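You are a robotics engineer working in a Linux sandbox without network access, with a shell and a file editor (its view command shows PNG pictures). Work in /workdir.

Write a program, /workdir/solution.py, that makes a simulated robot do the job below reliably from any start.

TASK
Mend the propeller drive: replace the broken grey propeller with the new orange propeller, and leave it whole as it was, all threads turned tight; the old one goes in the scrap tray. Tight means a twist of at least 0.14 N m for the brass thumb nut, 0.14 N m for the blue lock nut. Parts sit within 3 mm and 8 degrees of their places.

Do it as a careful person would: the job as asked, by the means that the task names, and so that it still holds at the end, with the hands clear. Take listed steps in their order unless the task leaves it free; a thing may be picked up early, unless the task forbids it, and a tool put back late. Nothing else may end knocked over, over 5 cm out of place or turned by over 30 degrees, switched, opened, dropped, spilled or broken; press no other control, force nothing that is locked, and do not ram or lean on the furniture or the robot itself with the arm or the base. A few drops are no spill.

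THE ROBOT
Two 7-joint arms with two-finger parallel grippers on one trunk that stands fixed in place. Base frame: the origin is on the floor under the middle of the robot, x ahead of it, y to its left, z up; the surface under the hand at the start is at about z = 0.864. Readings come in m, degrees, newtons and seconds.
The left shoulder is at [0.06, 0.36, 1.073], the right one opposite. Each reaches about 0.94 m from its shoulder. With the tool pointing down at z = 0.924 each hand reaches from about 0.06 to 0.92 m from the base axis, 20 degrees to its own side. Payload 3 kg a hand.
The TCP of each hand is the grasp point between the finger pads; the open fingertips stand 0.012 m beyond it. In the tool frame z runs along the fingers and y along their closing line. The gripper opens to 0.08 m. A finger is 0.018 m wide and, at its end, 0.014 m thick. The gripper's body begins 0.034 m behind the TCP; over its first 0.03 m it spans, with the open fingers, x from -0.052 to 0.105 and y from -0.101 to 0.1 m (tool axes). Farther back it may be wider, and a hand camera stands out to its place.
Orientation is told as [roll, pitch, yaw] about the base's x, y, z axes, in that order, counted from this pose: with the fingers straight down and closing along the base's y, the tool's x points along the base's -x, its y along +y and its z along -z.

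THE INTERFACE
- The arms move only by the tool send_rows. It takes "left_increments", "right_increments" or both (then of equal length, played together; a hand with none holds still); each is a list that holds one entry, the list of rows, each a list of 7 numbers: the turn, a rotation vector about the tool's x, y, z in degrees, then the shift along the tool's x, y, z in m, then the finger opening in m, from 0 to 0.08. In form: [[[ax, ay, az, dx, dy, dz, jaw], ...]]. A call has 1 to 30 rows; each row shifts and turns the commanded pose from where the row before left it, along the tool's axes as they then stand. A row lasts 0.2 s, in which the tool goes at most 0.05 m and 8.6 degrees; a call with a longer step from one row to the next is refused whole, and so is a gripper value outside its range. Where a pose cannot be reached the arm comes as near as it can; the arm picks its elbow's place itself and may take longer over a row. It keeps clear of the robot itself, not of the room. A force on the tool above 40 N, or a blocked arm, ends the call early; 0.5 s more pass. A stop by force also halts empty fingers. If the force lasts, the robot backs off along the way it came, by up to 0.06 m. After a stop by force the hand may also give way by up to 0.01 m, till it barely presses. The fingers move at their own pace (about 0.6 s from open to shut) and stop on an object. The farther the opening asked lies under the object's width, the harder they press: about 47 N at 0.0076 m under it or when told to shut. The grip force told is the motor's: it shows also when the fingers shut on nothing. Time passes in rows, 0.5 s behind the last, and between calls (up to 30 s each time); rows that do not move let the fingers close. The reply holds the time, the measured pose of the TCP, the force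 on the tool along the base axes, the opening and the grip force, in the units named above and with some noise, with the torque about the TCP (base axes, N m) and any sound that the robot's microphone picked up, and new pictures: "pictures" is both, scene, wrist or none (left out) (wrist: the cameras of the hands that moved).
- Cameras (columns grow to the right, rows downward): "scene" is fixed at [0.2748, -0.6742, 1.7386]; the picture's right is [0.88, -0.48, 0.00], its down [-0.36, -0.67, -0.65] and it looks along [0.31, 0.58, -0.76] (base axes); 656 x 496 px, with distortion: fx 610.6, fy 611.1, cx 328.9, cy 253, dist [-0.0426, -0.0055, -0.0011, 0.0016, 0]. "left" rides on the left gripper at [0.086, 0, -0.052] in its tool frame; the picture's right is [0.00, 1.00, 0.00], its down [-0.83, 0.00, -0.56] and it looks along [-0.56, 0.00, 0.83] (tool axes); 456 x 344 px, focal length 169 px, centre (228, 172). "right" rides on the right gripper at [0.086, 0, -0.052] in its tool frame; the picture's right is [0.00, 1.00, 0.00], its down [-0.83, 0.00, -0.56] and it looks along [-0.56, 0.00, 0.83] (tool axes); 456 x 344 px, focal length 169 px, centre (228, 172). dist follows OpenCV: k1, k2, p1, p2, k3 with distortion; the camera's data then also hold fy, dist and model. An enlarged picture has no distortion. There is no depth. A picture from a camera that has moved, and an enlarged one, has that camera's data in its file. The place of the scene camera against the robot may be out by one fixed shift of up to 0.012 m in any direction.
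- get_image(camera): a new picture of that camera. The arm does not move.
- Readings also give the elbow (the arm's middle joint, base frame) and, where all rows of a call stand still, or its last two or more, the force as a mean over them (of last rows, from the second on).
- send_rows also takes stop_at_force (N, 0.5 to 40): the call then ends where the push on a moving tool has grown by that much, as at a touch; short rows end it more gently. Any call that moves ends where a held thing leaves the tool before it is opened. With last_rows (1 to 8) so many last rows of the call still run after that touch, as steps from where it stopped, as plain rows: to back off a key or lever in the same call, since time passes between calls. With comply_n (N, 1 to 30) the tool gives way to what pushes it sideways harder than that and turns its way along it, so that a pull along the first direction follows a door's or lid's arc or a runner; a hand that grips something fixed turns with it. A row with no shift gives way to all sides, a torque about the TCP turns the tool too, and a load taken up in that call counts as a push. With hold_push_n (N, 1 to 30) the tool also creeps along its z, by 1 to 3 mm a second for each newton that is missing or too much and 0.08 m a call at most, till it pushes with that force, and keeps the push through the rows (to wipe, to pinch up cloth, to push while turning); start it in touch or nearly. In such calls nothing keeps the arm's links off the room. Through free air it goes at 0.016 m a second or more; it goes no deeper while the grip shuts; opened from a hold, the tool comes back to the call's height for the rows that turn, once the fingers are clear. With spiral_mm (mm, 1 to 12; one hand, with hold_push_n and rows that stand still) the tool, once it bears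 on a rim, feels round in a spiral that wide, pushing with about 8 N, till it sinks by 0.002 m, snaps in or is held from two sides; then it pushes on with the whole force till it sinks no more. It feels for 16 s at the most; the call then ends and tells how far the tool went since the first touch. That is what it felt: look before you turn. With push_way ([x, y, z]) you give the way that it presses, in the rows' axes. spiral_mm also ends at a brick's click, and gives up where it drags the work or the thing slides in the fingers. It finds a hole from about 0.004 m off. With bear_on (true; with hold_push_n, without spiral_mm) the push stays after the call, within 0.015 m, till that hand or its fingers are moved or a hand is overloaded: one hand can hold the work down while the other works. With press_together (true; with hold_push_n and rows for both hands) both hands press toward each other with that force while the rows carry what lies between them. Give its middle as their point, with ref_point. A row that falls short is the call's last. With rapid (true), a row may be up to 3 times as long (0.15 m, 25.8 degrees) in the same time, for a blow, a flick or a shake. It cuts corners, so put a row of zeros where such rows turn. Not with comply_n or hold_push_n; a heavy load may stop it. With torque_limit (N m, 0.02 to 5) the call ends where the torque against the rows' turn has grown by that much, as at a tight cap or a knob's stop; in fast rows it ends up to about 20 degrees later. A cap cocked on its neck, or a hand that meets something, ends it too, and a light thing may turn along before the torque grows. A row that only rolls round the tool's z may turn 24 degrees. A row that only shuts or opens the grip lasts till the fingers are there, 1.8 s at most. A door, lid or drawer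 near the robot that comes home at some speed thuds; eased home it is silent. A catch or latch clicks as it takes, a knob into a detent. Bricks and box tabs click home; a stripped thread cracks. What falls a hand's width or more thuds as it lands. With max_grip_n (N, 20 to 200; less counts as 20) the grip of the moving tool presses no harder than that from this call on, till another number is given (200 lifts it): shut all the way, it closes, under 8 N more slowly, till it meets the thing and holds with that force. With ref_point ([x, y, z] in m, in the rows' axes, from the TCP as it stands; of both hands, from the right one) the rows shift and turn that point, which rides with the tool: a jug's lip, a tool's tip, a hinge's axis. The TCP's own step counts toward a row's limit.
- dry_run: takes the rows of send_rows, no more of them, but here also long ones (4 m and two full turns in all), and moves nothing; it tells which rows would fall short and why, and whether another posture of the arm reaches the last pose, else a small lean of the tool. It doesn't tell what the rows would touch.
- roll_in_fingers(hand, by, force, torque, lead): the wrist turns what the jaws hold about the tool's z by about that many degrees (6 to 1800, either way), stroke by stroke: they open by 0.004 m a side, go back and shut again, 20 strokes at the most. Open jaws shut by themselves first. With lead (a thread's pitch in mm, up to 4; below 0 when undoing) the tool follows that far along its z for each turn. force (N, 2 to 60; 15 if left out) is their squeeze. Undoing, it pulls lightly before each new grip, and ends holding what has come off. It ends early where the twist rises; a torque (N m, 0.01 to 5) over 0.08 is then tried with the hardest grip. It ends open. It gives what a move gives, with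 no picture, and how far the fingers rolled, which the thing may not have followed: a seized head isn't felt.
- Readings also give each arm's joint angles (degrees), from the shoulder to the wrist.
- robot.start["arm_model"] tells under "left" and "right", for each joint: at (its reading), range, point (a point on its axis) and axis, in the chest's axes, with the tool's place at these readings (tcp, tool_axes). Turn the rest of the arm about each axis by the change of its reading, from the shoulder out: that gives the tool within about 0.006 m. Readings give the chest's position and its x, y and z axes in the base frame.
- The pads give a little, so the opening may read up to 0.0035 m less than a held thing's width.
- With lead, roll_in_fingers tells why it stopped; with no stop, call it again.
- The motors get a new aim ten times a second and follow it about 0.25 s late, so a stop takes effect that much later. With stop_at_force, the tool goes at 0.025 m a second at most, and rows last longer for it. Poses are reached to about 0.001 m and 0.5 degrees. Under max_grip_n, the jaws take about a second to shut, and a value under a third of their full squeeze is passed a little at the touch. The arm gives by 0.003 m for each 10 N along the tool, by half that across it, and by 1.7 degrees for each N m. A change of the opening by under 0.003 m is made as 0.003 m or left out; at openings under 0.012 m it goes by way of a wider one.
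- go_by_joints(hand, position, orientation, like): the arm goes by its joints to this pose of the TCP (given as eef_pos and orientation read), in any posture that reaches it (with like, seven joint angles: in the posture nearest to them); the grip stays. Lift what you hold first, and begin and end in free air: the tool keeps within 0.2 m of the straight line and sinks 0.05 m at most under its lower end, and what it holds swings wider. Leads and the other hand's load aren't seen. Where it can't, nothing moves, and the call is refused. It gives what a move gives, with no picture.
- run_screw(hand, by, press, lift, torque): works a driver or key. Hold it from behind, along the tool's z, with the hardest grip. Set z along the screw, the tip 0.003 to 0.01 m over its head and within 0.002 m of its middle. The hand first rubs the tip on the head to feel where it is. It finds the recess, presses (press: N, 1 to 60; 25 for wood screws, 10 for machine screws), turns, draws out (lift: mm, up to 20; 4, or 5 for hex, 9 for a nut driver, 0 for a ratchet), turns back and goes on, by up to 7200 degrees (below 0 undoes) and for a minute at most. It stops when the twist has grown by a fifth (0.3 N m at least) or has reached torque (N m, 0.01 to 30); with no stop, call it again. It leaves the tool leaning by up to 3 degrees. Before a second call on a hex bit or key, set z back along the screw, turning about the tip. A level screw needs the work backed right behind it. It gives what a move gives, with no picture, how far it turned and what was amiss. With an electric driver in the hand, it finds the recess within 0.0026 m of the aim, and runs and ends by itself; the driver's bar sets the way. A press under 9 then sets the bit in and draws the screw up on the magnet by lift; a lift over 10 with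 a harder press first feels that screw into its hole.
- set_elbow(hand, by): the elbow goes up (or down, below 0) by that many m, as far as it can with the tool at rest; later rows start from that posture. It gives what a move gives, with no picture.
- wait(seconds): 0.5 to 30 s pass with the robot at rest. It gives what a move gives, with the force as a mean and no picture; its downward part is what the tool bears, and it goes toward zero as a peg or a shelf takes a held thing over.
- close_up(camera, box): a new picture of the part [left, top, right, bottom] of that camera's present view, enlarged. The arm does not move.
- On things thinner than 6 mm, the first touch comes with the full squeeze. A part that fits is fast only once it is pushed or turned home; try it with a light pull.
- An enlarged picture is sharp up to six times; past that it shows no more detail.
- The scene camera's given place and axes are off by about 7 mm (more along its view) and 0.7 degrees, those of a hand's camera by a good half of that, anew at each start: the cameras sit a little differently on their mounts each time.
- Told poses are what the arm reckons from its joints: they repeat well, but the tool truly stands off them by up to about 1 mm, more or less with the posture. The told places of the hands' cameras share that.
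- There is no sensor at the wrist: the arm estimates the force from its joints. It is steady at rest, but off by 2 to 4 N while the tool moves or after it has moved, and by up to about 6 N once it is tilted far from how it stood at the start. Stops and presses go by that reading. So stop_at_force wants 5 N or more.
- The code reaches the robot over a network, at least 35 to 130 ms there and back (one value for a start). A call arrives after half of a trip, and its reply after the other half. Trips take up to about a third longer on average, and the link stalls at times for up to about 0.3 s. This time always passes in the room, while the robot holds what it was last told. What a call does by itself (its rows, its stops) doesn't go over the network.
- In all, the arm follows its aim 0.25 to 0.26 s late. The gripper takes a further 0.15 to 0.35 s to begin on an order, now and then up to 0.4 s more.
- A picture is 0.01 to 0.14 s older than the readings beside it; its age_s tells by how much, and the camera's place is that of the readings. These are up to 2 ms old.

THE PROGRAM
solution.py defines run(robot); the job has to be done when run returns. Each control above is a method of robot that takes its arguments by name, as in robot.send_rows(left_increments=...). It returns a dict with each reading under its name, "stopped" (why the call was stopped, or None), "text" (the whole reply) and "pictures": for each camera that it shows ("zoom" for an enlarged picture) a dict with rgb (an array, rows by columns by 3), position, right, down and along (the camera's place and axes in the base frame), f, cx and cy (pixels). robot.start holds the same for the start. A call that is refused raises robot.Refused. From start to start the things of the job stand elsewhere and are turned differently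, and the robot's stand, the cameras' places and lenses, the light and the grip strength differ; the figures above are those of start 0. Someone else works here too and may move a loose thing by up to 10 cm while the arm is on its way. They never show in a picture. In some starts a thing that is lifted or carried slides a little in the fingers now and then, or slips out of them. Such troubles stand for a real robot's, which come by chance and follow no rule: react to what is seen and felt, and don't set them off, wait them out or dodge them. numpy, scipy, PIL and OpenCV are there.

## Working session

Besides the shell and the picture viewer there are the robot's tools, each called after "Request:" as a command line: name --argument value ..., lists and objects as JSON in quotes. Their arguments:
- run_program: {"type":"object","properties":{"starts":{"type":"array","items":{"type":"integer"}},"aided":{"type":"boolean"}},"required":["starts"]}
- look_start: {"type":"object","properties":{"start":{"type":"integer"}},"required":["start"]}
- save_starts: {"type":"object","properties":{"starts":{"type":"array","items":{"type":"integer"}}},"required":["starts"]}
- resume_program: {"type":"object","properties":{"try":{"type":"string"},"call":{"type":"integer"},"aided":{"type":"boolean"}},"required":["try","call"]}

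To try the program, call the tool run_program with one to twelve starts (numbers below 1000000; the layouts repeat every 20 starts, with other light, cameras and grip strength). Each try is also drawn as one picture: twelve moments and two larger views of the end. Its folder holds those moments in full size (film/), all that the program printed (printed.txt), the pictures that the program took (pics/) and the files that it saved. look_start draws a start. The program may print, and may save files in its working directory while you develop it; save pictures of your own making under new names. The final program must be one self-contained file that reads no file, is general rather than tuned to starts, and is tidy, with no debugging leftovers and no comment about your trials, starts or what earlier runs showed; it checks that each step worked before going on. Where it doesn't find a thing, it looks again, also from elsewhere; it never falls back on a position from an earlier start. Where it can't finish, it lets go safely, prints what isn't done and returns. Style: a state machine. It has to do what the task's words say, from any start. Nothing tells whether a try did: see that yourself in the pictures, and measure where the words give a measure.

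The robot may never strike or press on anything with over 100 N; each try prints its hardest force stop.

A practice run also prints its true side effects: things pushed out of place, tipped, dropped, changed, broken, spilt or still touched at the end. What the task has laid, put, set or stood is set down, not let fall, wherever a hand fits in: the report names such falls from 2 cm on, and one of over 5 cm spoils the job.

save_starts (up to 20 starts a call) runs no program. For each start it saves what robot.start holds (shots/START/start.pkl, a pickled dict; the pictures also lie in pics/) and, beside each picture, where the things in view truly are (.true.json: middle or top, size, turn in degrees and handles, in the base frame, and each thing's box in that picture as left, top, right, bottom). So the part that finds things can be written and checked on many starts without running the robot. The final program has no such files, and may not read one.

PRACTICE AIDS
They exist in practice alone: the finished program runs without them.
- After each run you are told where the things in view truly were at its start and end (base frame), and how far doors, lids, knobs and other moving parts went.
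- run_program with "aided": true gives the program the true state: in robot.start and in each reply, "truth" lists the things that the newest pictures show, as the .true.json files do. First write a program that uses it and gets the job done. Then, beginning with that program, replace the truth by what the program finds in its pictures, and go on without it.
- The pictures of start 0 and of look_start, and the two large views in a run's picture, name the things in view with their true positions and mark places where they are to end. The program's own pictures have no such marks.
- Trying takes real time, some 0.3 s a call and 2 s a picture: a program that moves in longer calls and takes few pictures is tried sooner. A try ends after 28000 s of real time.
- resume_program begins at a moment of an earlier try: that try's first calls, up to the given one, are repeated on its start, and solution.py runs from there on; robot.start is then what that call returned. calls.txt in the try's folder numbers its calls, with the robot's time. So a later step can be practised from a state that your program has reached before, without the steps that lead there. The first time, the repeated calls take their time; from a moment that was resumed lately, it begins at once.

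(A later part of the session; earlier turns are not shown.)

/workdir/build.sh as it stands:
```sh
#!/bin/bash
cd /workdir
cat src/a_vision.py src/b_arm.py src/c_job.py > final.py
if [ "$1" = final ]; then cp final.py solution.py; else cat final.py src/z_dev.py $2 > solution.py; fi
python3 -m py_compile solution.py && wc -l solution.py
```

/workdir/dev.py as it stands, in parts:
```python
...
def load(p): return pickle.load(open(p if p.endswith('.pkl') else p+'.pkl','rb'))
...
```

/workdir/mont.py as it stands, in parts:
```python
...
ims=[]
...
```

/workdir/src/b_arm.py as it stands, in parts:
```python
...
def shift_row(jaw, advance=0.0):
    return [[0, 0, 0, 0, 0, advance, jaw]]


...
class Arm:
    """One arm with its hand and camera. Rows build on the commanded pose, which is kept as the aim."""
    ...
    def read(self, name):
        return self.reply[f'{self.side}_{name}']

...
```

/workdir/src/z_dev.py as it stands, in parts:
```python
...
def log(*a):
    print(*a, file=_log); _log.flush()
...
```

```bash
cd /workdir && grep -n "go_b" runs/022_start7/log.txt | cut -c1-250; cat > src/z_drop.py <<'E'


# ---- practice drops
DROP = dict(left=None, p=0.3, rng=None, count=0, most=4)
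_send, _grip = Arm.send, Arm.grip
def _g(self, part):
    _grip(self, part)
    if DROP['rng'] is None: DROP['rng'] = np.random.default_rng(int(self.robot.start['pictures']['scene']['rgb'].sum()))
    rng = DROP['rng']; DROP['left'] = None
    if self.robot.state.startswith(('take_off', 'pick_up')) and DROP['count'] < DROP['most'] and rng.random() < DROP['p']:
        DROP['left'] = int(rng.integers(4, 26))
def _s(self, rows, **o):
    rows = np.array(rows, float)
    if self.load and DROP['left'] is not None and not o and np.linalg.norm(rows[:, 3:6], axis=1).sum() > 0.01:
        k = DROP['left']
        if k < len(rows):
            DROP['left'] = None; DROP['count'] += 1
            rows = rows[:k + 2]; rows[k:, 6] = min(self.read('width') + 0.008, 0.08)
            load, self.load = self.load, None
            log('INJECTED DROP', load.name)
            _send(self, rows); self.load = load
            return _send(self, shift_row(0))
        DROP['left'] -= len(rows)
    return _send(self, rows, **o)
Arm.send, Arm.grip = _s, _g
E
./build.sh dev src/z_drop.py
```

```text
51:  #318 t526 go_b r n0 p[0.5, -0.3406, 1.2242] o[0.1, -0.2, 0.1] F[-0.1, -1.1, -0.3] w0.0426 g0 J3/-22/-1/119/-0/83/3 {'hand': 'right', 'position': [0.5, -0.34, 1.224], 'orientation': [0, 0, 0], 'like': [8.35, -20.52, 9.18, 117.1, 3.22, 83.17, 16.6
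1454 solution.py
```

Request:
run_program --starts '[20,21,22,23,24,25]' --aided true

```text
start 20: the program ran to its end; ended at 862 s after 508 calls; force stops 0; side effects: none; picture: runs/023_start20/film.png
truly, at the start (base frame, m): new orange propeller middle [0.63, -0.28, 0.89], turned -90.0 degrees; spinner cone middle [0.675, 0.02, 1.013], turned -90.0 degrees; broken grey propeller middle [0.675, 0.038, 0.982], turned -90.0 degrees; scrap tray top [0.645, 0.36, 0.868], turned -90.0 degrees
truly, at the end (base frame, m): new orange propeller middle [0.675, 0.02, 0.982], turned -91.0 degrees; propeller washer middle [0.674, 0.019, 0.991], turned -90.0 degrees; brass thumb nut middle [0.675, 0.02, 0.999], turned 53.0 degrees; blue lock nut middle [0.675, 0.02, 1.01], turned 51.0 degrees; spinner cone middle [0.675, 0.02, 1.013], turned -90.0 degrees; broken grey propeller middle [0.646, 0.382, 0.874], turned -90.0 degrees; scrap tray top [0.645, 0.36, 0.868], turned -90.0 degrees; scrap tray middle [0.645, 0.36, 0.875], turned -90.0 degrees; propeller leaflet middle [0.784, -0.334, 0.997], turned -93.0 degrees
truly, parts that move: upper right workbench drawer slides from 0 (shut) to 300 (open) mm: 0 at the start, 0 to 0 on the way, 0 at the end; lower right workbench drawer slides from 0 (shut) to 300 (open) mm: 0 at the start, 0 to 0 on the way, 0 at the end; vice jaw slides from 0 (shut) to 80 (open) mm: 0 at the start, 0 to 0 on the way, 0 at the end; upper left workbench drawer slides from 0 (shut) to 300 (open) mm: 0 at the start, 0 to 0 on the way, 0 at the end; vice handle turns from 0 (shut) to 7200 (open) degrees: 0 at the start, 0 to 0 on the way, 0 at the end; lower left workbench drawer slides from 0 (shut) to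 300 (open) mm: 0 at the start, 0 to 0 on the way, 0 at the end
SCRAP: the old propeller slipped out of the fingers
PICK_UP: the fingers missed the washer
The propeller is replaced.

start 21: the program ran to its end; ended at 778 s after 458 calls; force stops 0; side effects: none; picture: runs/023_start21/film.png
truly, at the start (base frame, m): new orange propeller middle [0.63, -0.28, 0.89], turned -90.0 degrees; spinner cone middle [0.675, 0.02, 1.013], turned -90.0 degrees; broken grey propeller middle [0.675, 0.038, 0.982], turned -90.0 degrees; scrap tray top [0.645, 0.36, 0.868], turned -90.0 degrees; propeller leaflet middle [0.807, -0.302, 0.997], turned -93.0 degrees
truly, at the end (base frame, m): new orange propeller middle [0.675, 0.02, 0.982], turned -92.0 degrees; propeller washer middle [0.675, 0.02, 0.991], turned -131.0 degrees; brass thumb nut middle [0.675, 0.02, 0.999], turned 54.0 degrees; blue lock nut middle [0.675, 0.02, 1.01], turned 50.0 degrees; spinner cone middle [0.675, 0.02, 1.013], turned -90.0 degrees; broken grey propeller middle [0.645, 0.378, 0.874], turned -91.0 degrees; scrap tray top [0.645, 0.36, 0.868], turned -90.0 degrees; scrap tray middle [0.645, 0.36, 0.875], turned -90.0 degrees; propeller leaflet middle [0.807, -0.302, 0.997], turned -93.0 degrees
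truly, parts that move: upper right workbench drawer slides from 0 (shut) to 300 (open) mm: 0 at the start, 0 to 0 on the way, 0 at the end; lower right workbench drawer slides from 0 (shut) to 300 (open) mm: 0 at the start, 0 to 0 on the way, 0 at the end; vice jaw slides from 0 (shut) to 80 (open) mm: 0 at the start, 0 to 0 on the way, 0 at the end; upper left workbench drawer slides from 0 (shut) to 300 (open) mm: 0 at the start, 0 to 0 on the way, 0 at the end; vice handle turns from 0 (shut) to 7200 (open) degrees: 0 at the start, 0 to 0 on the way, 0 at the end; lower left workbench drawer slides from 0 (shut) to 300 (open) mm: 0 at the start, 0 to 0 on the way, 0 at the end
The propeller is replaced.

start 22: the program ran to its end; ended at 880 s after 508 calls; force stops 0; side effects: none; picture: runs/023_start22/film.png
truly, at the start (base frame, m): new orange propeller middle [0.63, -0.28, 0.89], turned -90.0 degrees; spinner cone middle [0.675, 0.02, 1.013], turned -90.0 degrees; broken grey propeller middle [0.675, 0.038, 0.982], turned -90.0 degrees; scrap tray top [0.645, 0.36, 0.868], turned -90.0 degrees; propeller leaflet middle [0.795, -0.328, 0.997], turned -90.0 degrees
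truly, at the end (base frame, m): new orange propeller middle [0.675, 0.02, 0.982], turned -86.0 degrees; propeller washer middle [0.675, 0.02, 0.991], turned -86.0 degrees; brass thumb nut middle [0.675, 0.02, 0.999], turned 53.0 degrees; blue lock nut middle [0.675, 0.02, 1.01], turned 43.0 degrees; spinner cone middle [0.675, 0.02, 1.013], turned -91.0 degrees; broken grey propeller middle [0.645, 0.381, 0.874], turned -90.0 degrees; scrap tray top [0.645, 0.36, 0.868], turned -90.0 degrees; scrap tray middle [0.645, 0.36, 0.875], turned -90.0 degrees; propeller leaflet middle [0.795, -0.328, 0.997], turned -90.0 degrees
truly, parts that move: upper right workbench drawer slides from 0 (shut) to 300 (open) mm: 0 at the start, 0 to 0 on the way, 0 at the end; lower right workbench drawer slides from 0 (shut) to 300 (open) mm: 0 at the start, 0 to 0 on the way, 0 at the end; vice jaw slides from 0 (shut) to 80 (open) mm: 0 at the start, 0 to 0 on the way, 0 at the end; upper left workbench drawer slides from 0 (shut) to 300 (open) mm: 0 at the start, 0 to 0 on the way, 0 at the end; lower left workbench drawer slides from 0 (shut) to 300 (open) mm: 0 at the start, 0 to 0 on the way, 0 at the end; vice handle turns from 0 (shut) to 7200 (open) degrees: 0 at the start, 0 to 0 on the way, 0 at the end
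PARK: the washer slipped out of the fingers
MOUNT: the new propeller slipped out of the fingers
SEAT: the fingers missed the blue lock nut
The propeller is replaced.

start 23: the program ran to its end; ended at 841 s after 480 calls; force stops 0; side effects: none; picture: runs/023_start23/film.png
truly, at the start (base frame, m): new orange propeller middle [0.63, -0.28, 0.89], turned -90.0 degrees; spinner cone middle [0.675, 0.02, 1.013], turned -90.0 degrees; broken grey propeller middle [0.675, 0.038, 0.982], turned -90.0 degrees; scrap tray top [0.645, 0.36, 0.868], turned -90.0 degrees; propeller leaflet middle [0.799, -0.313, 0.997], turned -85.0 degrees; scrap tray middle [0.645, 0.36, 0.875], turned -90.0 degrees
truly, at the end (base frame, m): new orange propeller middle [0.675, 0.02, 0.982], turned -90.0 degrees; propeller washer middle [0.675, 0.02, 0.991], turned -90.0 degrees; brass thumb nut middle [0.675, 0.02, 0.999], turned 51.0 degrees; blue lock nut middle [0.675, 0.02, 1.01], turned 50.0 degrees; spinner cone middle [0.675, 0.02, 1.013], turned -90.0 degrees; broken grey propeller middle [0.647, 0.377, 0.874], turned -88.0 degrees; scrap tray top [0.645, 0.36, 0.868], turned -90.0 degrees; scrap tray middle [0.645, 0.36, 0.875], turned -90.0 degrees; propeller leaflet middle [0.799, -0.313, 0.997], turned -85.0 degrees
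truly, parts that move: upper right workbench drawer slides from 0 (shut) to 300 (open) mm: 0 at the start, 0 to 0 on the way, 0 at the end; lower right workbench drawer slides from 0 (shut) to 300 (open) mm: 0 at the start, 0 to 0 on the way, 0 at the end; vice jaw slides from 0 (shut) to 80 (open) mm: 0 at the start, 0 to 0 on the way, 0 at the end; upper left workbench drawer slides from 0 (shut) to 300 (open) mm: 0 at the start, 0 to 0 on the way, 0 at the end; lower left workbench drawer slides from 0 (shut) to 300 (open) mm: 0 at the start, 0 to 0 on the way, 0 at the end; vice handle turns from 0 (shut) to 7200 (open) degrees: 0 at the start, 0 to 0 on the way, 0 at the end
MOUNT: the washer slipped out of the fingers
The propeller is replaced.

start 24: the program ran to its end; ended at 1083 s after 710 calls; force stops 0; side effects: broken propeller was dropped, not set down; picture: runs/023_start24/film.png
truly, at the start (base frame, m): new orange propeller middle [0.63, -0.28, 0.89], turned -90.0 degrees; spinner cone middle [0.675, 0.02, 1.013], turned -90.0 degrees; broken grey propeller middle [0.675, 0.039, 0.982], turned -90.0 degrees; scrap tray top [0.645, 0.36, 0.868], turned -90.0 degrees; scrap tray middle [0.645, 0.36, 0.875], turned -90.0 degrees
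truly, at the end (base frame, m): new orange propeller middle [0.675, 0.02, 0.982], turned -91.0 degrees; propeller washer middle [0.675, 0.02, 0.991], turned -90.0 degrees; brass thumb nut middle [0.675, 0.02, 0.999], turned 72.0 degrees; blue lock nut middle [0.908, 0.273, 0.876], turned 71.0 degrees; spinner cone middle [0.659, 0.66, 0.901], turned -90.0 degrees; broken grey propeller middle [0.648, 0.38, 0.874], turned -91.0 degrees; scrap tray top [0.645, 0.36, 0.868], turned -90.0 degrees; scrap tray middle [0.645, 0.36, 0.875], turned -90.0 degrees; propeller leaflet middle [0.785, -0.324, 0.997], turned -85.0 degrees
truly, parts that move: upper right workbench drawer slides from 0 (shut) to 300 (open) mm: 0 at the start, 0 to 0 on the way, 0 at the end; lower right workbench drawer slides from 0 (shut) to 300 (open) mm: 0 at the start, 0 to 0 on the way, 0 at the end; vice jaw slides from 0 (shut) to 80 (open) mm: 0 at the start, 0 to 0 on the way, 0 at the end; upper left workbench drawer slides from 0 (shut) to 300 (open) mm: 0 at the start, 0 to 0 on the way, 0 at the end; vice handle turns from 0 (shut) to 7200 (open) degrees: 0 at the start, 0 to 0 on the way, 0 at the end; lower left workbench drawer slides from 0 (shut) to 300 (open) mm: 0 at the start, 0 to 0 on the way, 0 at the end
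PARK: the spinner cone slipped out of the fingers
PARK: the brass thumb nut slipped out of the fingers
SCRAP: the old propeller slipped out of the fingers
MOUNT: the blue lock nut slipped out of the fingers
RECOVER: the blue lock nut is nowhere in sight
RECOVER: the blue lock nut is nowhere in sight
PICK_UP: the blue lock nut is nowhere in sight
RECOVER: the blue lock nut is nowhere in sight
RECOVER: the blue lock nut is nowhere in sight
RECOVER: the blue lock nut is nowhere in sight
RECOVER: the blue lock nut is nowhere in sight
PICK_UP: the fingers missed the blue lock nut
Not done: fit the blue lock nut; fit the spinner cone

start 25: the program ran to its end; ended at 108 s after 72 calls; force stops 0; side effects: scrap tray was pushed out of place; spinner cone is still touched; picture: runs/023_start25/film.png
truly, at the start (base frame, m): new orange propeller middle [0.63, -0.33, 0.89], turned -90.0 degrees; spinner cone middle [0.675, -0.03, 1.013], turned -90.0 degrees; broken grey propeller middle [0.675, -0.012, 0.982], turned -90.0 degrees; scrap tray top [0.645, 0.31, 0.868], turned -90.0 degrees; propeller leaflet middle [0.794, -0.39, 0.997], turned -85.0 degrees; scrap tray middle [0.645, 0.31, 0.875], turned -90.0 degrees
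truly, at the end (base frame, m): new orange propeller middle [0.63, -0.33, 0.89], turned -90.0 degrees; propeller washer middle [0.675, -0.03, 0.991], turned -90.0 degrees; brass thumb nut middle [0.675, -0.03, 0.999], turned -90.0 degrees; blue lock nut middle [0.675, -0.03, 1.01], turned -90.0 degrees; spinner cone middle [0.748, 0.595, 1.074], turned 1.0 degrees; broken grey propeller middle [0.675, -0.012, 0.982], turned -90.0 degrees; scrap tray top [0.651, 0.583, 0.868], turned -79.0 degrees; scrap tray middle [0.651, 0.583, 0.875], turned -79.0 degrees; propeller leaflet middle [0.794, -0.39, 0.997], turned -85.0 degrees; upper left workbench drawer middle [0.732, 0.4, 0.72], slid to 0.0 (shut 0.0, open 0.3); vice jaw middle [0.53, 0.767, 0.751], slid to 0.0 (shut 0.0, open 0.08); balsa sheet middle [0.99, 0.3, 0.866], turned -91.0 degrees
truly, parts that move: upper right workbench drawer slides from 0 (shut) to 300 (open) mm: 0 at the start, 0 to 0 on the way, 0 at the end; lower right workbench drawer slides from 0 (shut) to 300 (open) mm: 0 at the start, 0 to 0 on the way, 0 at the end; vice jaw slides from 0 (shut) to 80 (open) mm: 0 at the start, 0 to 0 on the way, 0 at the end; upper left workbench drawer slides from 0 (shut) to 300 (open) mm: 0 at the start, 0 to 0 on the way, 0 at the end; lower left workbench drawer slides from 0 (shut) to 300 (open) mm: 0 at the start, 0 to 0 on the way, 0 at the end; vice handle turns from 0 (shut) to 7200 (open) degrees: 0 at the start, 0 to 0 on the way, 0 at the end
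PARK: the left arm stays short of its aim
PARK: the spinner cone slipped out of the fingers
PARK: the left arm does not reach its aim
PARK: the left arm does not reach its aim
PARK: the left arm does not reach its aim
PARK: the left arm does not reach its aim
PARK: the left arm does not reach its aim
PARK: the left arm does not reach its aim
PARK: the left arm does not reach its aim
Not done: take off the spinner cone; take off the blue lock nut; take off the brass thumb nut; take off the washer; scrap the old propeller; fit the new propeller; fit the washer; fit the brass thumb nut; fit the blue lock nut; fit the spinner cone
GIVE_UP: the left arm does not reach its aim
CLEAR: the left arm does not reach its aim
```

```bash
cd /workdir && sed -n 28,100p runs/023_start25/log.txt | cut -c1-330
```

```text
     LOCATE CONE_SHAPE [ 0.6756 -0.0313  0.9766] ang 0.0 col 0.70 edge 0.98
  #14 t23 send l n8 p[0.6782, -0.0358, 1.1052] o[-0.2, 0.1, 179.8] F[-0.3, 0.2, 0.4] w0.0802 g0 J11/42/37/60/-24/86/-138  
  #15 t24 send l n1 p[0.6782, -0.0358, 1.106] o[-0.2, 0.1, 179.9] F[-0.7, 0.2, 0.1] w0.0802 g0 J11/42/37/59/-24/86/-138  
  #16 close_up left p006_measure
     LOCATE CONE_SHAPE [ 0.6767 -0.0301  0.9805] ang 0.0 col 0.33 edge 0.94
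  #17 t27 send l n8 p[0.6785, -0.0352, 1.1061] o[-0.2, -0.2, 0.3] F[-0.2, 1.2, -0.4] w0.0802 g0 J26/37/10/61/-6/83/35  
  #18 close_up left p007_measure
     LOCATE BLADES_SHAPE [ 0.6763 -0.0267  0.976 ] ang 89.8 col 0.98 edge 0.80
STATE next_step None call 18
STATE take_off spinner cone call 18
  #19 t28 send l n4 p[0.6783, -0.0355, 1.1062] o[0.0, 0.0, -90.9] F[-0.7, -0.8, 0.2] w0.0802 g0 J19/38/23/60/-14/84/-52  
  #20 t29 send l n1 p[0.6762, -0.0304, 1.0807] o[-0.1, 0.0, -90.4] F[0.4, -0.3, -0.8] w0.0802 g0 J16/37/25/66/-15/80/-51  
  #21 t30 send l n1 p[0.6762, -0.0304, 1.0808] o[-0.1, 0.0, -90.4] F[0.4, -0.2, -0.6] w0.0802 g0 J16/37/25/66/-15/80/-51  
  #22 t31 send l n3 p[0.6765, -0.0309, 1.0241] o[0.0, 0.0, -90.4] F[0.9, 0.1, 0.2] w0.0802 g0 J15/38/25/73/-16/72/-50  
  #23 t33 send l n9 p[0.6763, -0.0305, 1.016] o[-0.1, 0.0, -90.4] F[0.0, 0.6, 1.4] w0.0802 g0 J15/38/24/74/-16/71/-50 {'stop_at_force': 5} ['stopped in row 7 (left hand): TOUCH']
  #24 t35 send l n5 p[0.6764, -0.0307, 1.016] o[-0.1, 0.0, -90.4] F[-0.4, 0.8, 1.8] w0.0802 g0 J15/39/24/74/-16/71/-50 {'stop_at_force': 5} ['stopped in row 3 (left hand): TOUCH']
     TOP spinner cone 1.0500 seated None shaft [ 0.6762 -0.0307  0.976 ]
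  #25 t36 send l n1 p[0.6751, -0.0306, 1.016] o[-0.3, 0.0, -90.2] F[-3.9, 0.7, 1.8] w0.0540 g40 J15/38/24/74/-16/71/-50 {'max_grip_n': 200} 
INJECTED DROP spinner cone
  #26 t39 send l n8 p[0.6763, -0.0304, 1.0301] o[0.1, -0.1, -90.1] F[1.1, 0.3, -0.2] w0.0619 g0 J15/38/25/73/-16/72/-50  ['heard: pop']
        TRUE cone [0.675, -0.03, 1.014] -90.0 0
  #27 t41 send l n1 p[0.6759, -0.0307, 1.0304] o[0.0, -0.1, -90.1] F[0.2, 0.1, -0.7] w0.0479 g40 J15/38/25/73/-16/72/-50  
        TRUE cone [0.676, -0.03, 1.015] -90.0 1
  #28 t42 send l n5 p[0.6755, -0.0302, 1.0769] o[0.0, -0.1, -90.2] F[-0.4, -0.9, 0.0] w0.0479 g40 J16/37/25/67/-15/79/-51  
        TRUE cone [0.676, -0.03, 1.061] -90.0 1
STATE park spinner cone call 28
     POSTURE [0.668 0.612 0.904] [-90.   0.] room 0.107
  #29 t47 send l n20 p[0.668, 0.6126, 0.9379] o[1.0, 0.1, -90.0] F[-3.3, -4.9, 22.4] w0.0467 g40 J-31/27/9/102/-5/51/-110  
        TRUE cone [0.668, 0.612, 0.921] -93.0 4
        TRUE tray [0.653, 0.583, 0.875] -79.0 0
SETBACK the left arm stays short of its aim
STATE recover spinner cone call 29
  #30 t51 send l n15 p[0.6698, 0.6124, 1.0682] o[-0.2, -0.1, -89.9] F[0.3, 0.2, 0.2] w0.0467 g40 J-31/20/10/92/-4/68/-110  
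        TRUE cone [0.67, 0.612, 1.05] -93.0 2
        TRUE tray [0.651, 0.583, 0.875] -79.0 0
  #31 t51 send r n1 p[0.5008, -0.3397, 1.2243] o[0.0, 0.0, 0.2] F[0.1, -0.8, 0.9] w0.0802 g0 J4/-21/-1/118/-0/83/3  
        TRUE cone [0.67, 0.612, 1.051] -93.0 2
STATE park spinner cone call 31
     POSTURE [0.668 0.612 0.904] [-90.   0.] room 0.107
  #32 t53 send l n6 p[0.6687, 0.6118, 0.988] o[-0.3, -0.1, -89.8] F[0.5, 0.0, 0.4] w0.0000 g31 J-31/24/9/98/-4/58/-110  ['heard: thud', 'stopped in row 3 (left hand): the held thing left the tool; the commanded pose is now the measured one']
        TRUE cone [0.76, 0.602, 0.898] -99.0 153
SETBACK the spinner cone slipped out of the fingers
STATE recover spinner cone call 32
  #33 t54 send l n1 p[0.6685, 0.612, 0.9875] o[-0.3, -0.2, -89.8] F[-0.4, 0.9, 0.1] w0.0802 g0 J-31/24/9/98/-4/58/-110  
        TRUE cone [0.779, 0.628, 0.889] -85.0 118
  #34 t56 send l n4 p[0.6689, 0.6119, 1.0802] o[-0.3, -0.2, -89.8] F[-1.0, -0.2, -0.5] w0.0802 g0 J-31/20/10/91/-3/70/-110  
  #35 t56 send r n1 p[0.5008, -0.3397, 1.2243] o[0.0, 0.0, 0.2] F[0.3, -0.6, 0.4] w0.0802 g0 J4/-21/-1/118/-0/83/3  
  #36 t58 send l n3 p[0.6689, 0.6123, 1.1433] o[-0.2, -0.1, -89.8] F[0.5, -0.3, 0.0] w0.0802 g0 J-30/19/10/83/-3/79/-110  
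  #37 t59 send l n4 p[0.6684, 0.6123, 1.1436] o[-0.1, -0.2, 0.5] F[-0.8, -0.5, -0.2] w0.0802 g0 J-22/18/-0/84/0/78/-22  
  #38 t60 send l n1 p[0.6685, 0.6121, 1.1434] o[-0.1, -0.2, 0.2] F[-0.8, -0.6, -0.1] w0.0802 g0 J-22/18/-0/83/0/78/-22  
  #39 close_up left p008_recover_spinner
     LOCATE CONE_SHAPE [0.7856 0.6327 0.864 ] ang 0.0 col 0.92 edge 0.33
  #40 close_up left p009_recover_spinner
     LOCATE CONE_SHAPE [0.8203 0.6357 0.8242] ang 0.0 col 0.88 edge 0.37
     LYING [0.7828 0.6327 0.864 ] ang 217.4 col 0.94 edge 0.66 -> True True
STATE pick_up spinner cone call 40
  #41 t65 send l n3 p[0.7755, 0.6304, 1.0799] o[0.2, 0.1, -0.4] F[0.3, 0.6, -0.4] w0.0802 g0 J-21/48/-0/45/-0/87/-21  
  #42 t66 send l n3 p[0.7827, 0.6324, 0.9686] o[-0.1, -0.1, 0.2] F[1.3, -1.2, -0.3] w0.0802 g0 J-21/49/-0/59/0/72/-21  
  #43 close_up left p010_pick_up_spinner
     LOCATE CONE_SHAPE [0.7784 0.6349 0.8689] ang 0.0 col 0.91 edge 0.26
     LYING [0.788  0.6347 0.864 ] ang 207.8 col 0.92 edge 0.49 -> True True
     POSTURE [0.788 0.635 0.903] [ 28. -28.] room 0.062
  #44 t71 send l n4 p[0.7833, 0.6329, 1.0806] o[-0.1, -0.2, 0.2] F[0.3, -0.6, 0.1] w0.0802 g0 J-21/53/-0/36/0/91/-21  
  #45 t72 send l n2 p[0.7831, 0.6322, 1.0815] o[0.0, -0.1, 28.0] F[-0.6, 0.4, 0.1] w0.0802 g0 J-19/53/-3/35/3/91/7  
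  #46 t74 send l n4 p[0.763, 0.6214, 1.0812] o[0.2, -28.0, 27.7] F[0.1, 0.5, -0.2] w0.0802 g0 J-14/23/-6/95/-3/34/10  
  #47 t79 send l n25 p[0.7636, 0.6213, 0.9568] o[0.2, -27.8, 27.7] F[-0.6, -0.7, 1.8] w0.0802 g0 J-14/32/-6/100/-2/20/11 {'stop_at_force': 5} 
  #48 t82 send l n13 p[0.7889, 0.6349, 0.9046] o[0.2, -27.9, 27.7] F[0.0, -0.8, 0.3] w0.0802 g0 J-16/42/-6/92/-2/18/10 {'stop_at_force': 5} 
  #49 t84 send l n1 p[0.7889, 0.6349, 0.9046] o[0.2, -27.8, 27.7] F[0.4, -0.4, 2.3] w0.0566 g39 J-16/42/-6/92/-2/18/10 {'max_grip_n': 200} 
        TRUE cone [0.778, 0.621, 0.888] -94.0 119
  #50 t86 send l n9 p[0.7635, 0.6217, 0.958] o[0.0, -27.9, 27.7] F[0.1, -0.3, -0.9] w0.0566 g37 J-14/32/-6/100/-2/20/10  
        TRUE cone [0.751, 0.608, 0.942] -91.0 117
STATE park spinner cone call 50
     POSTURE [0.668 0.612 0.904] [90. 50.] room 0.034
```

View /workdir/runs/023_start25/film.png

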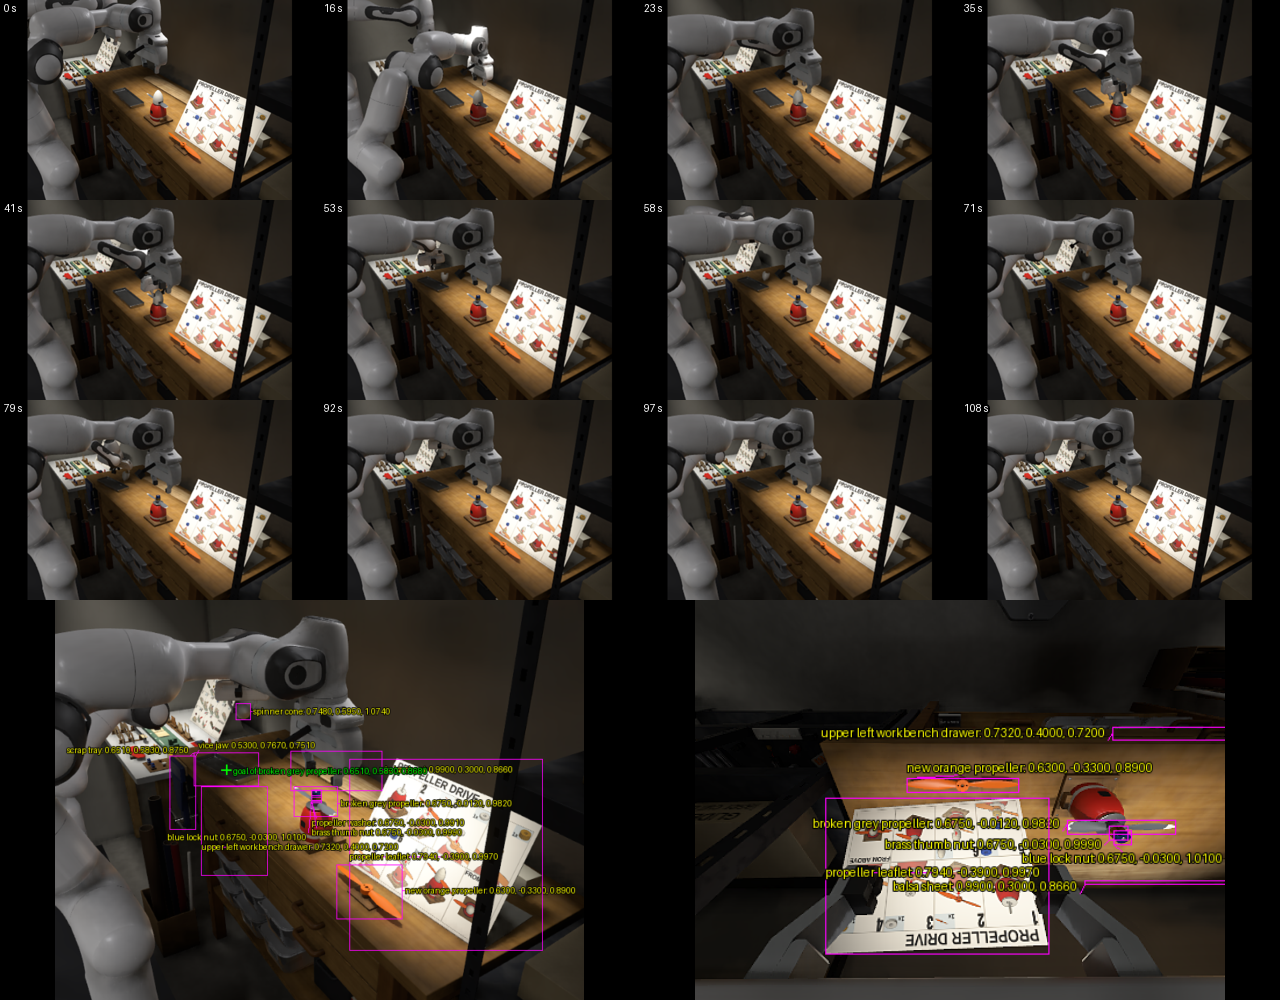

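```bash
cd /workdir && sed -n 100,112p runs/023_start25/log.txt | cut -c1-400; cat show.sh; ./show.sh 023_start25 8 10 430; grep -h "TRUE cone" runs/*/log.txt | awk '$NF>20' | sort | uniq -c | sort -rn | head -20
```

```text
     POSTURE [0.668 0.612 0.904] [90. 50.] room 0.034
  #51 t88 send l n5 p[0.7635, 0.6213, 1.0781] o[0.0, -27.8, 27.7] F[-0.4, 0.2, -0.8] w0.0566 g38 J-14/23/-7/95/-2/34/10  
        TRUE cone [0.752, 0.608, 1.062] -91.0 117
  #52 t91 send l n19 p[0.7615, 0.6207, 1.0769] o[-0.2, 8.3, 56.6] F[0.3, 0.5, -0.8] w0.0566 g36 J-21/60/-4/22/8/104/35  ['left hand out of reach, approached as far as the arm can: row 10 (row 10: the arm is stretched; short by 0.001 m and 5.0 degrees)']
        TRUE cone [0.755, 0.598, 1.074] -5.0 82
SETBACK the left arm does not reach its aim
STATE recover spinner cone call 52
  #53 t92 send l n1 p[0.7603, 0.6208, 1.0817] o[-0.2, 8.2, 56.7] F[1.8, 0.0, 0.5] w0.0566 g37 J-21/56/-3/29/7/102/35  
        TRUE cone [0.753, 0.598, 1.079] -5.0 82
  #54 t93 send r n1 p[0.5008, -0.3398, 1.2243] o[0.0, 0.0, 0.2] F[-1.1, -1.3, 1.2] w0.0802 g0 J4/-21/-1/118/-0/83/3  
        TRUE cone [0.754, 0.598, 1.078] -5.0 82
STATE park spinner cone call 54
     POSTURE [0.668 0.612 0.904] [90. 50.] room 0.034
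#!/bin/bash
# show.sh run from to : compact log lines between call numbers
awk -v a=$2 -v b=$3 '{ if (match($0,/^  #[0-9]+/)) n=substr($0,4,RLENGTH-3)+0; if (n>=a && n<=b) print }' runs/$1/log.txt | sed -e 's/send //' -e "s/{'max_grip_n': 200}//" -e "s/{'stop_at_force': \([0-9]*\)}/S\1/" -e "s/stopped in row/row/" -e "s/ (left hand)//" -e "s/; the commanded pose is now the measured one//" -e 's/^ *//' -e 's/, /,/g' | cut -c1-${4:-190}
#8 t14 r n1 p[0.6788,-0.0367,1.1062] o[0.0,0.2,-180.0] F[0.0,-1.0,0.5] w0.0802 g0 J0/32/38/75/-20/79/-142  
#9 close_up right p004_measure
LOCATE CONE_SHAPE [ 0.6728 -0.0295  0.9764] ang 0.0 col 0.42 edge 0.89
#10 t16 r n8 p[0.6793,-0.0371,1.1057] o[-0.1,0.1,-0.3] F[-1.8,-1.4,-0.3] w0.0802 g0 J19/28/12/75/-5/78/31  
      1         TRUE cone [0.779, 0.628, 0.889] -85.0 118
      1         TRUE cone [0.778, 0.621, 0.888] -94.0 119
      1         TRUE cone [0.76, 0.602, 0.898] -99.0 153
      1         TRUE cone [0.755, 0.598, 1.074] -5.0 82
      1         TRUE cone [0.754, 0.598, 1.078] -5.0 82
      1         TRUE cone [0.753, 0.598, 1.079] -5.0 82
      1         TRUE cone [0.752, 0.608, 1.062] -91.0 117
      1         TRUE cone [0.752, 0.598, 1.079] -4.0 82
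      1         TRUE cone [0.752, 0.597, 1.079] -3.0 82
      1         TRUE cone [0.752, 0.597, 1.078] -3.0 82
      1         TRUE cone [0.751, 0.608, 0.942] -91.0 117
      1         TRUE cone [0.751, 0.597, 1.079] -3.0 81
      1         TRUE cone [0.751, 0.596, 1.079] -2.0 81
      1         TRUE cone [0.75, 0.596, 1.079] -2.0 81
      1         TRUE cone [0.749, 0.596, 1.079] 0.0 80
      1         TRUE cone [0.749, 0.595, 1.079] 0.0 80
      1         TRUE cone [0.748, 0.595, 1.074] 1.0 79
```

View /workdir/v.png

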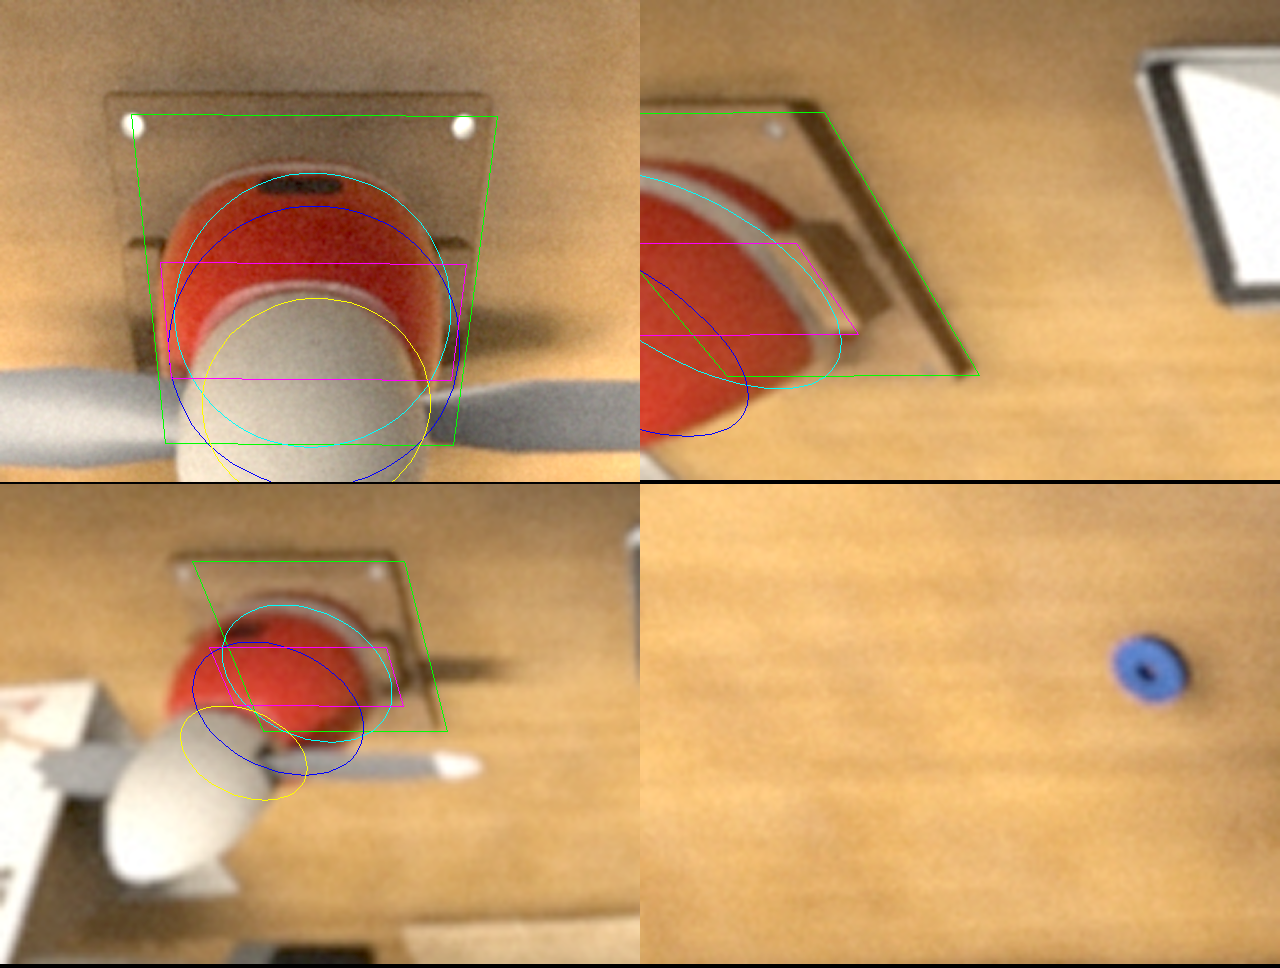

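```bash
cd /workdir && cat mont.py; cat > pm.py <<'E'
import sys, pickle, glob, cv2, numpy as np
# pm.py run n1 n2 ... : montage of saved pictures
run=sys.argv[1]; ims=[]
for n in sys.argv[2:]:
    f=glob.glob(f'runs/{run}/p{int(n):03d}_*.pkl')[0]
    im=pickle.load(open(f,'rb'))['pic']['rgb'][:,:,::-1]
    im=cv2.resize(np.ascontiguousarray(im),(456,344)); cv2.putText(im,f.split('/')[-1][:-4],(4,16),0,0.5,(0,255,0),1); ims.append(im)
while len(ims)%3: ims.append(np.zeros_like(ims[0]))
cv2.imwrite('v.png',np.vstack([np.hstack(ims[i:i+3]) for i in range(0,len(ims),3)]))
E
python3 pm.py 023_start25 8 9 10
```

```text
import sys, cv2, numpy as np, os
# mont.py out cols width files...
out, cols, W = sys.argv[1], int(sys.argv[2]), int(sys.argv[3])
ims=[]
for f in sys.argv[4:]:
    im=cv2.imread(f)
    if im is None: print('missing',f); continue
    H=int(W*0.755); s=min(W/im.shape[1],H/im.shape[0])
    im=cv2.resize(im,None,fx=s,fy=s,interpolation=cv2.INTER_AREA if s<1 else cv2.INTER_CUBIC)
    c=np.zeros((H,W,3),np.uint8); c[:im.shape[0],:im.shape[1]]=im[:H,:W]
    cv2.putText(c,'/'.join(f.split('/')[-2:])[-34:],(3,14),0,0.45,(0,255,0),1); ims.append(c)
while len(ims)%cols: ims.append(np.zeros_like(ims[0]))
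cv2.imwrite(out,np.vstack([np.hstack(ims[i:i+cols]) for i in range(0,len(ims),cols)]))
```

View /workdir/v.png

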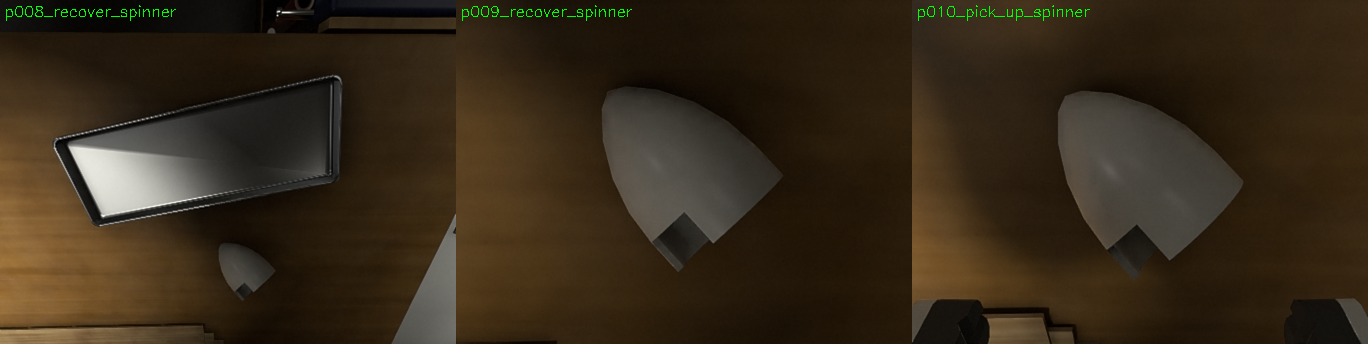

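```bash
cd /workdir && for s in 20 21 22 23 24; do echo == $s; grep -E "INJECTED|SETBACK" runs/023_start$s/log.txt | cut -c1-120; done; grep -n -E "STATE|INJECT" runs/023_start24/log.txt | head -60 | cut -c1-80
```

```text
== 20
INJECTED DROP old propeller
SETBACK the old propeller slipped out of the fingers
SETBACK the fingers missed the washer
== 21
== 22
INJECTED DROP washer
SETBACK the washer slipped out of the fingers
INJECTED DROP new propeller
SETBACK the new propeller slipped out of the fingers
SETBACK the fingers missed the blue lock nut
== 23
INJECTED DROP washer
SETBACK the washer slipped out of the fingers
== 24
SETBACK the spinner cone slipped out of the fingers
INJECTED DROP brass thumb nut
SETBACK the brass thumb nut slipped out of the fingers
INJECTED DROP old propeller
SETBACK the old propeller slipped out of the fingers
INJECTED DROP blue lock nut
SETBACK the blue lock nut slipped out of the fingers
SETBACK the blue lock nut is nowhere in sight
SETBACK the blue lock nut is nowhere in sight
SETBACK the blue lock nut is nowhere in sight
SETBACK the blue lock nut is nowhere in sight
SETBACK the blue lock nut is nowhere in sight
SETBACK the blue lock nut is nowhere in sight
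SETBACK the blue lock nut is nowhere in sight
SETBACK the fingers missed the blue lock nut
1:STATE survey None call 0
16:STATE measure None call 4
36:STATE next_step None call 18
37:STATE take_off spinner cone call 18
50:STATE park spinner cone call 27
55:STATE recover spinner cone call 28
66:STATE pick_up spinner cone call 36
91:STATE park spinner cone call 51
106:STATE next_step spinner cone call 59
107:STATE take_off blue lock nut call 59
170:STATE park blue lock nut call 120
183:STATE next_step blue lock nut call 129
184:STATE take_off brass thumb nut call 129
238:STATE park brass thumb nut call 181
240:INJECTED DROP brass thumb nut
244:STATE recover brass thumb nut call 183
257:STATE pick_up brass thumb nut call 191
272:STATE park brass thumb nut call 200
292:STATE next_step brass thumb nut call 211
293:STATE take_off washer call 211
310:STATE park washer call 224
324:STATE next_step washer call 233
325:STATE take_off old propeller call 233
345:STATE scrap old propeller call 248
347:INJECTED DROP old propeller
352:STATE recover old propeller call 250
363:STATE pick_up old propeller call 258
382:STATE scrap old propeller call 271
398:STATE next_step old propeller call 280
412:STATE pick_up new propeller call 293
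431:STATE mount new propeller call 306
441:STATE seat new propeller call 311
453:STATE next_step new propeller call 320
454:STATE pick_up washer call 320
474:STATE mount washer call 333
483:STATE seat washer call 338
491:STATE next_step washer call 342
492:STATE pick_up brass thumb nut call 342
514:STATE mount brass thumb nut call 355
525:STATE seat brass thumb nut call 361
594:STATE next_step brass thumb nut call 415
595:STATE pick_up blue lock nut call 415
615:STATE mount blue lock nut call 428
617:INJECTED DROP blue lock nut
623:STATE recover blue lock nut call 430
673:STATE recover blue lock nut call 464
723:STATE recover blue lock nut call 499
768:STATE pick_up blue lock nut call 532
818:STATE recover blue lock nut call 560
865:STATE recover blue lock nut call 587
912:STATE recover blue lock nut call 614
959:STATE recover blue lock nut call 641
1006:STATE recover blue lock nut call 668
1047:STATE pick_up blue lock nut call 692
1068:STATE give_up blue lock nut call 706
1069:STATE clear blue lock nut call 706
```

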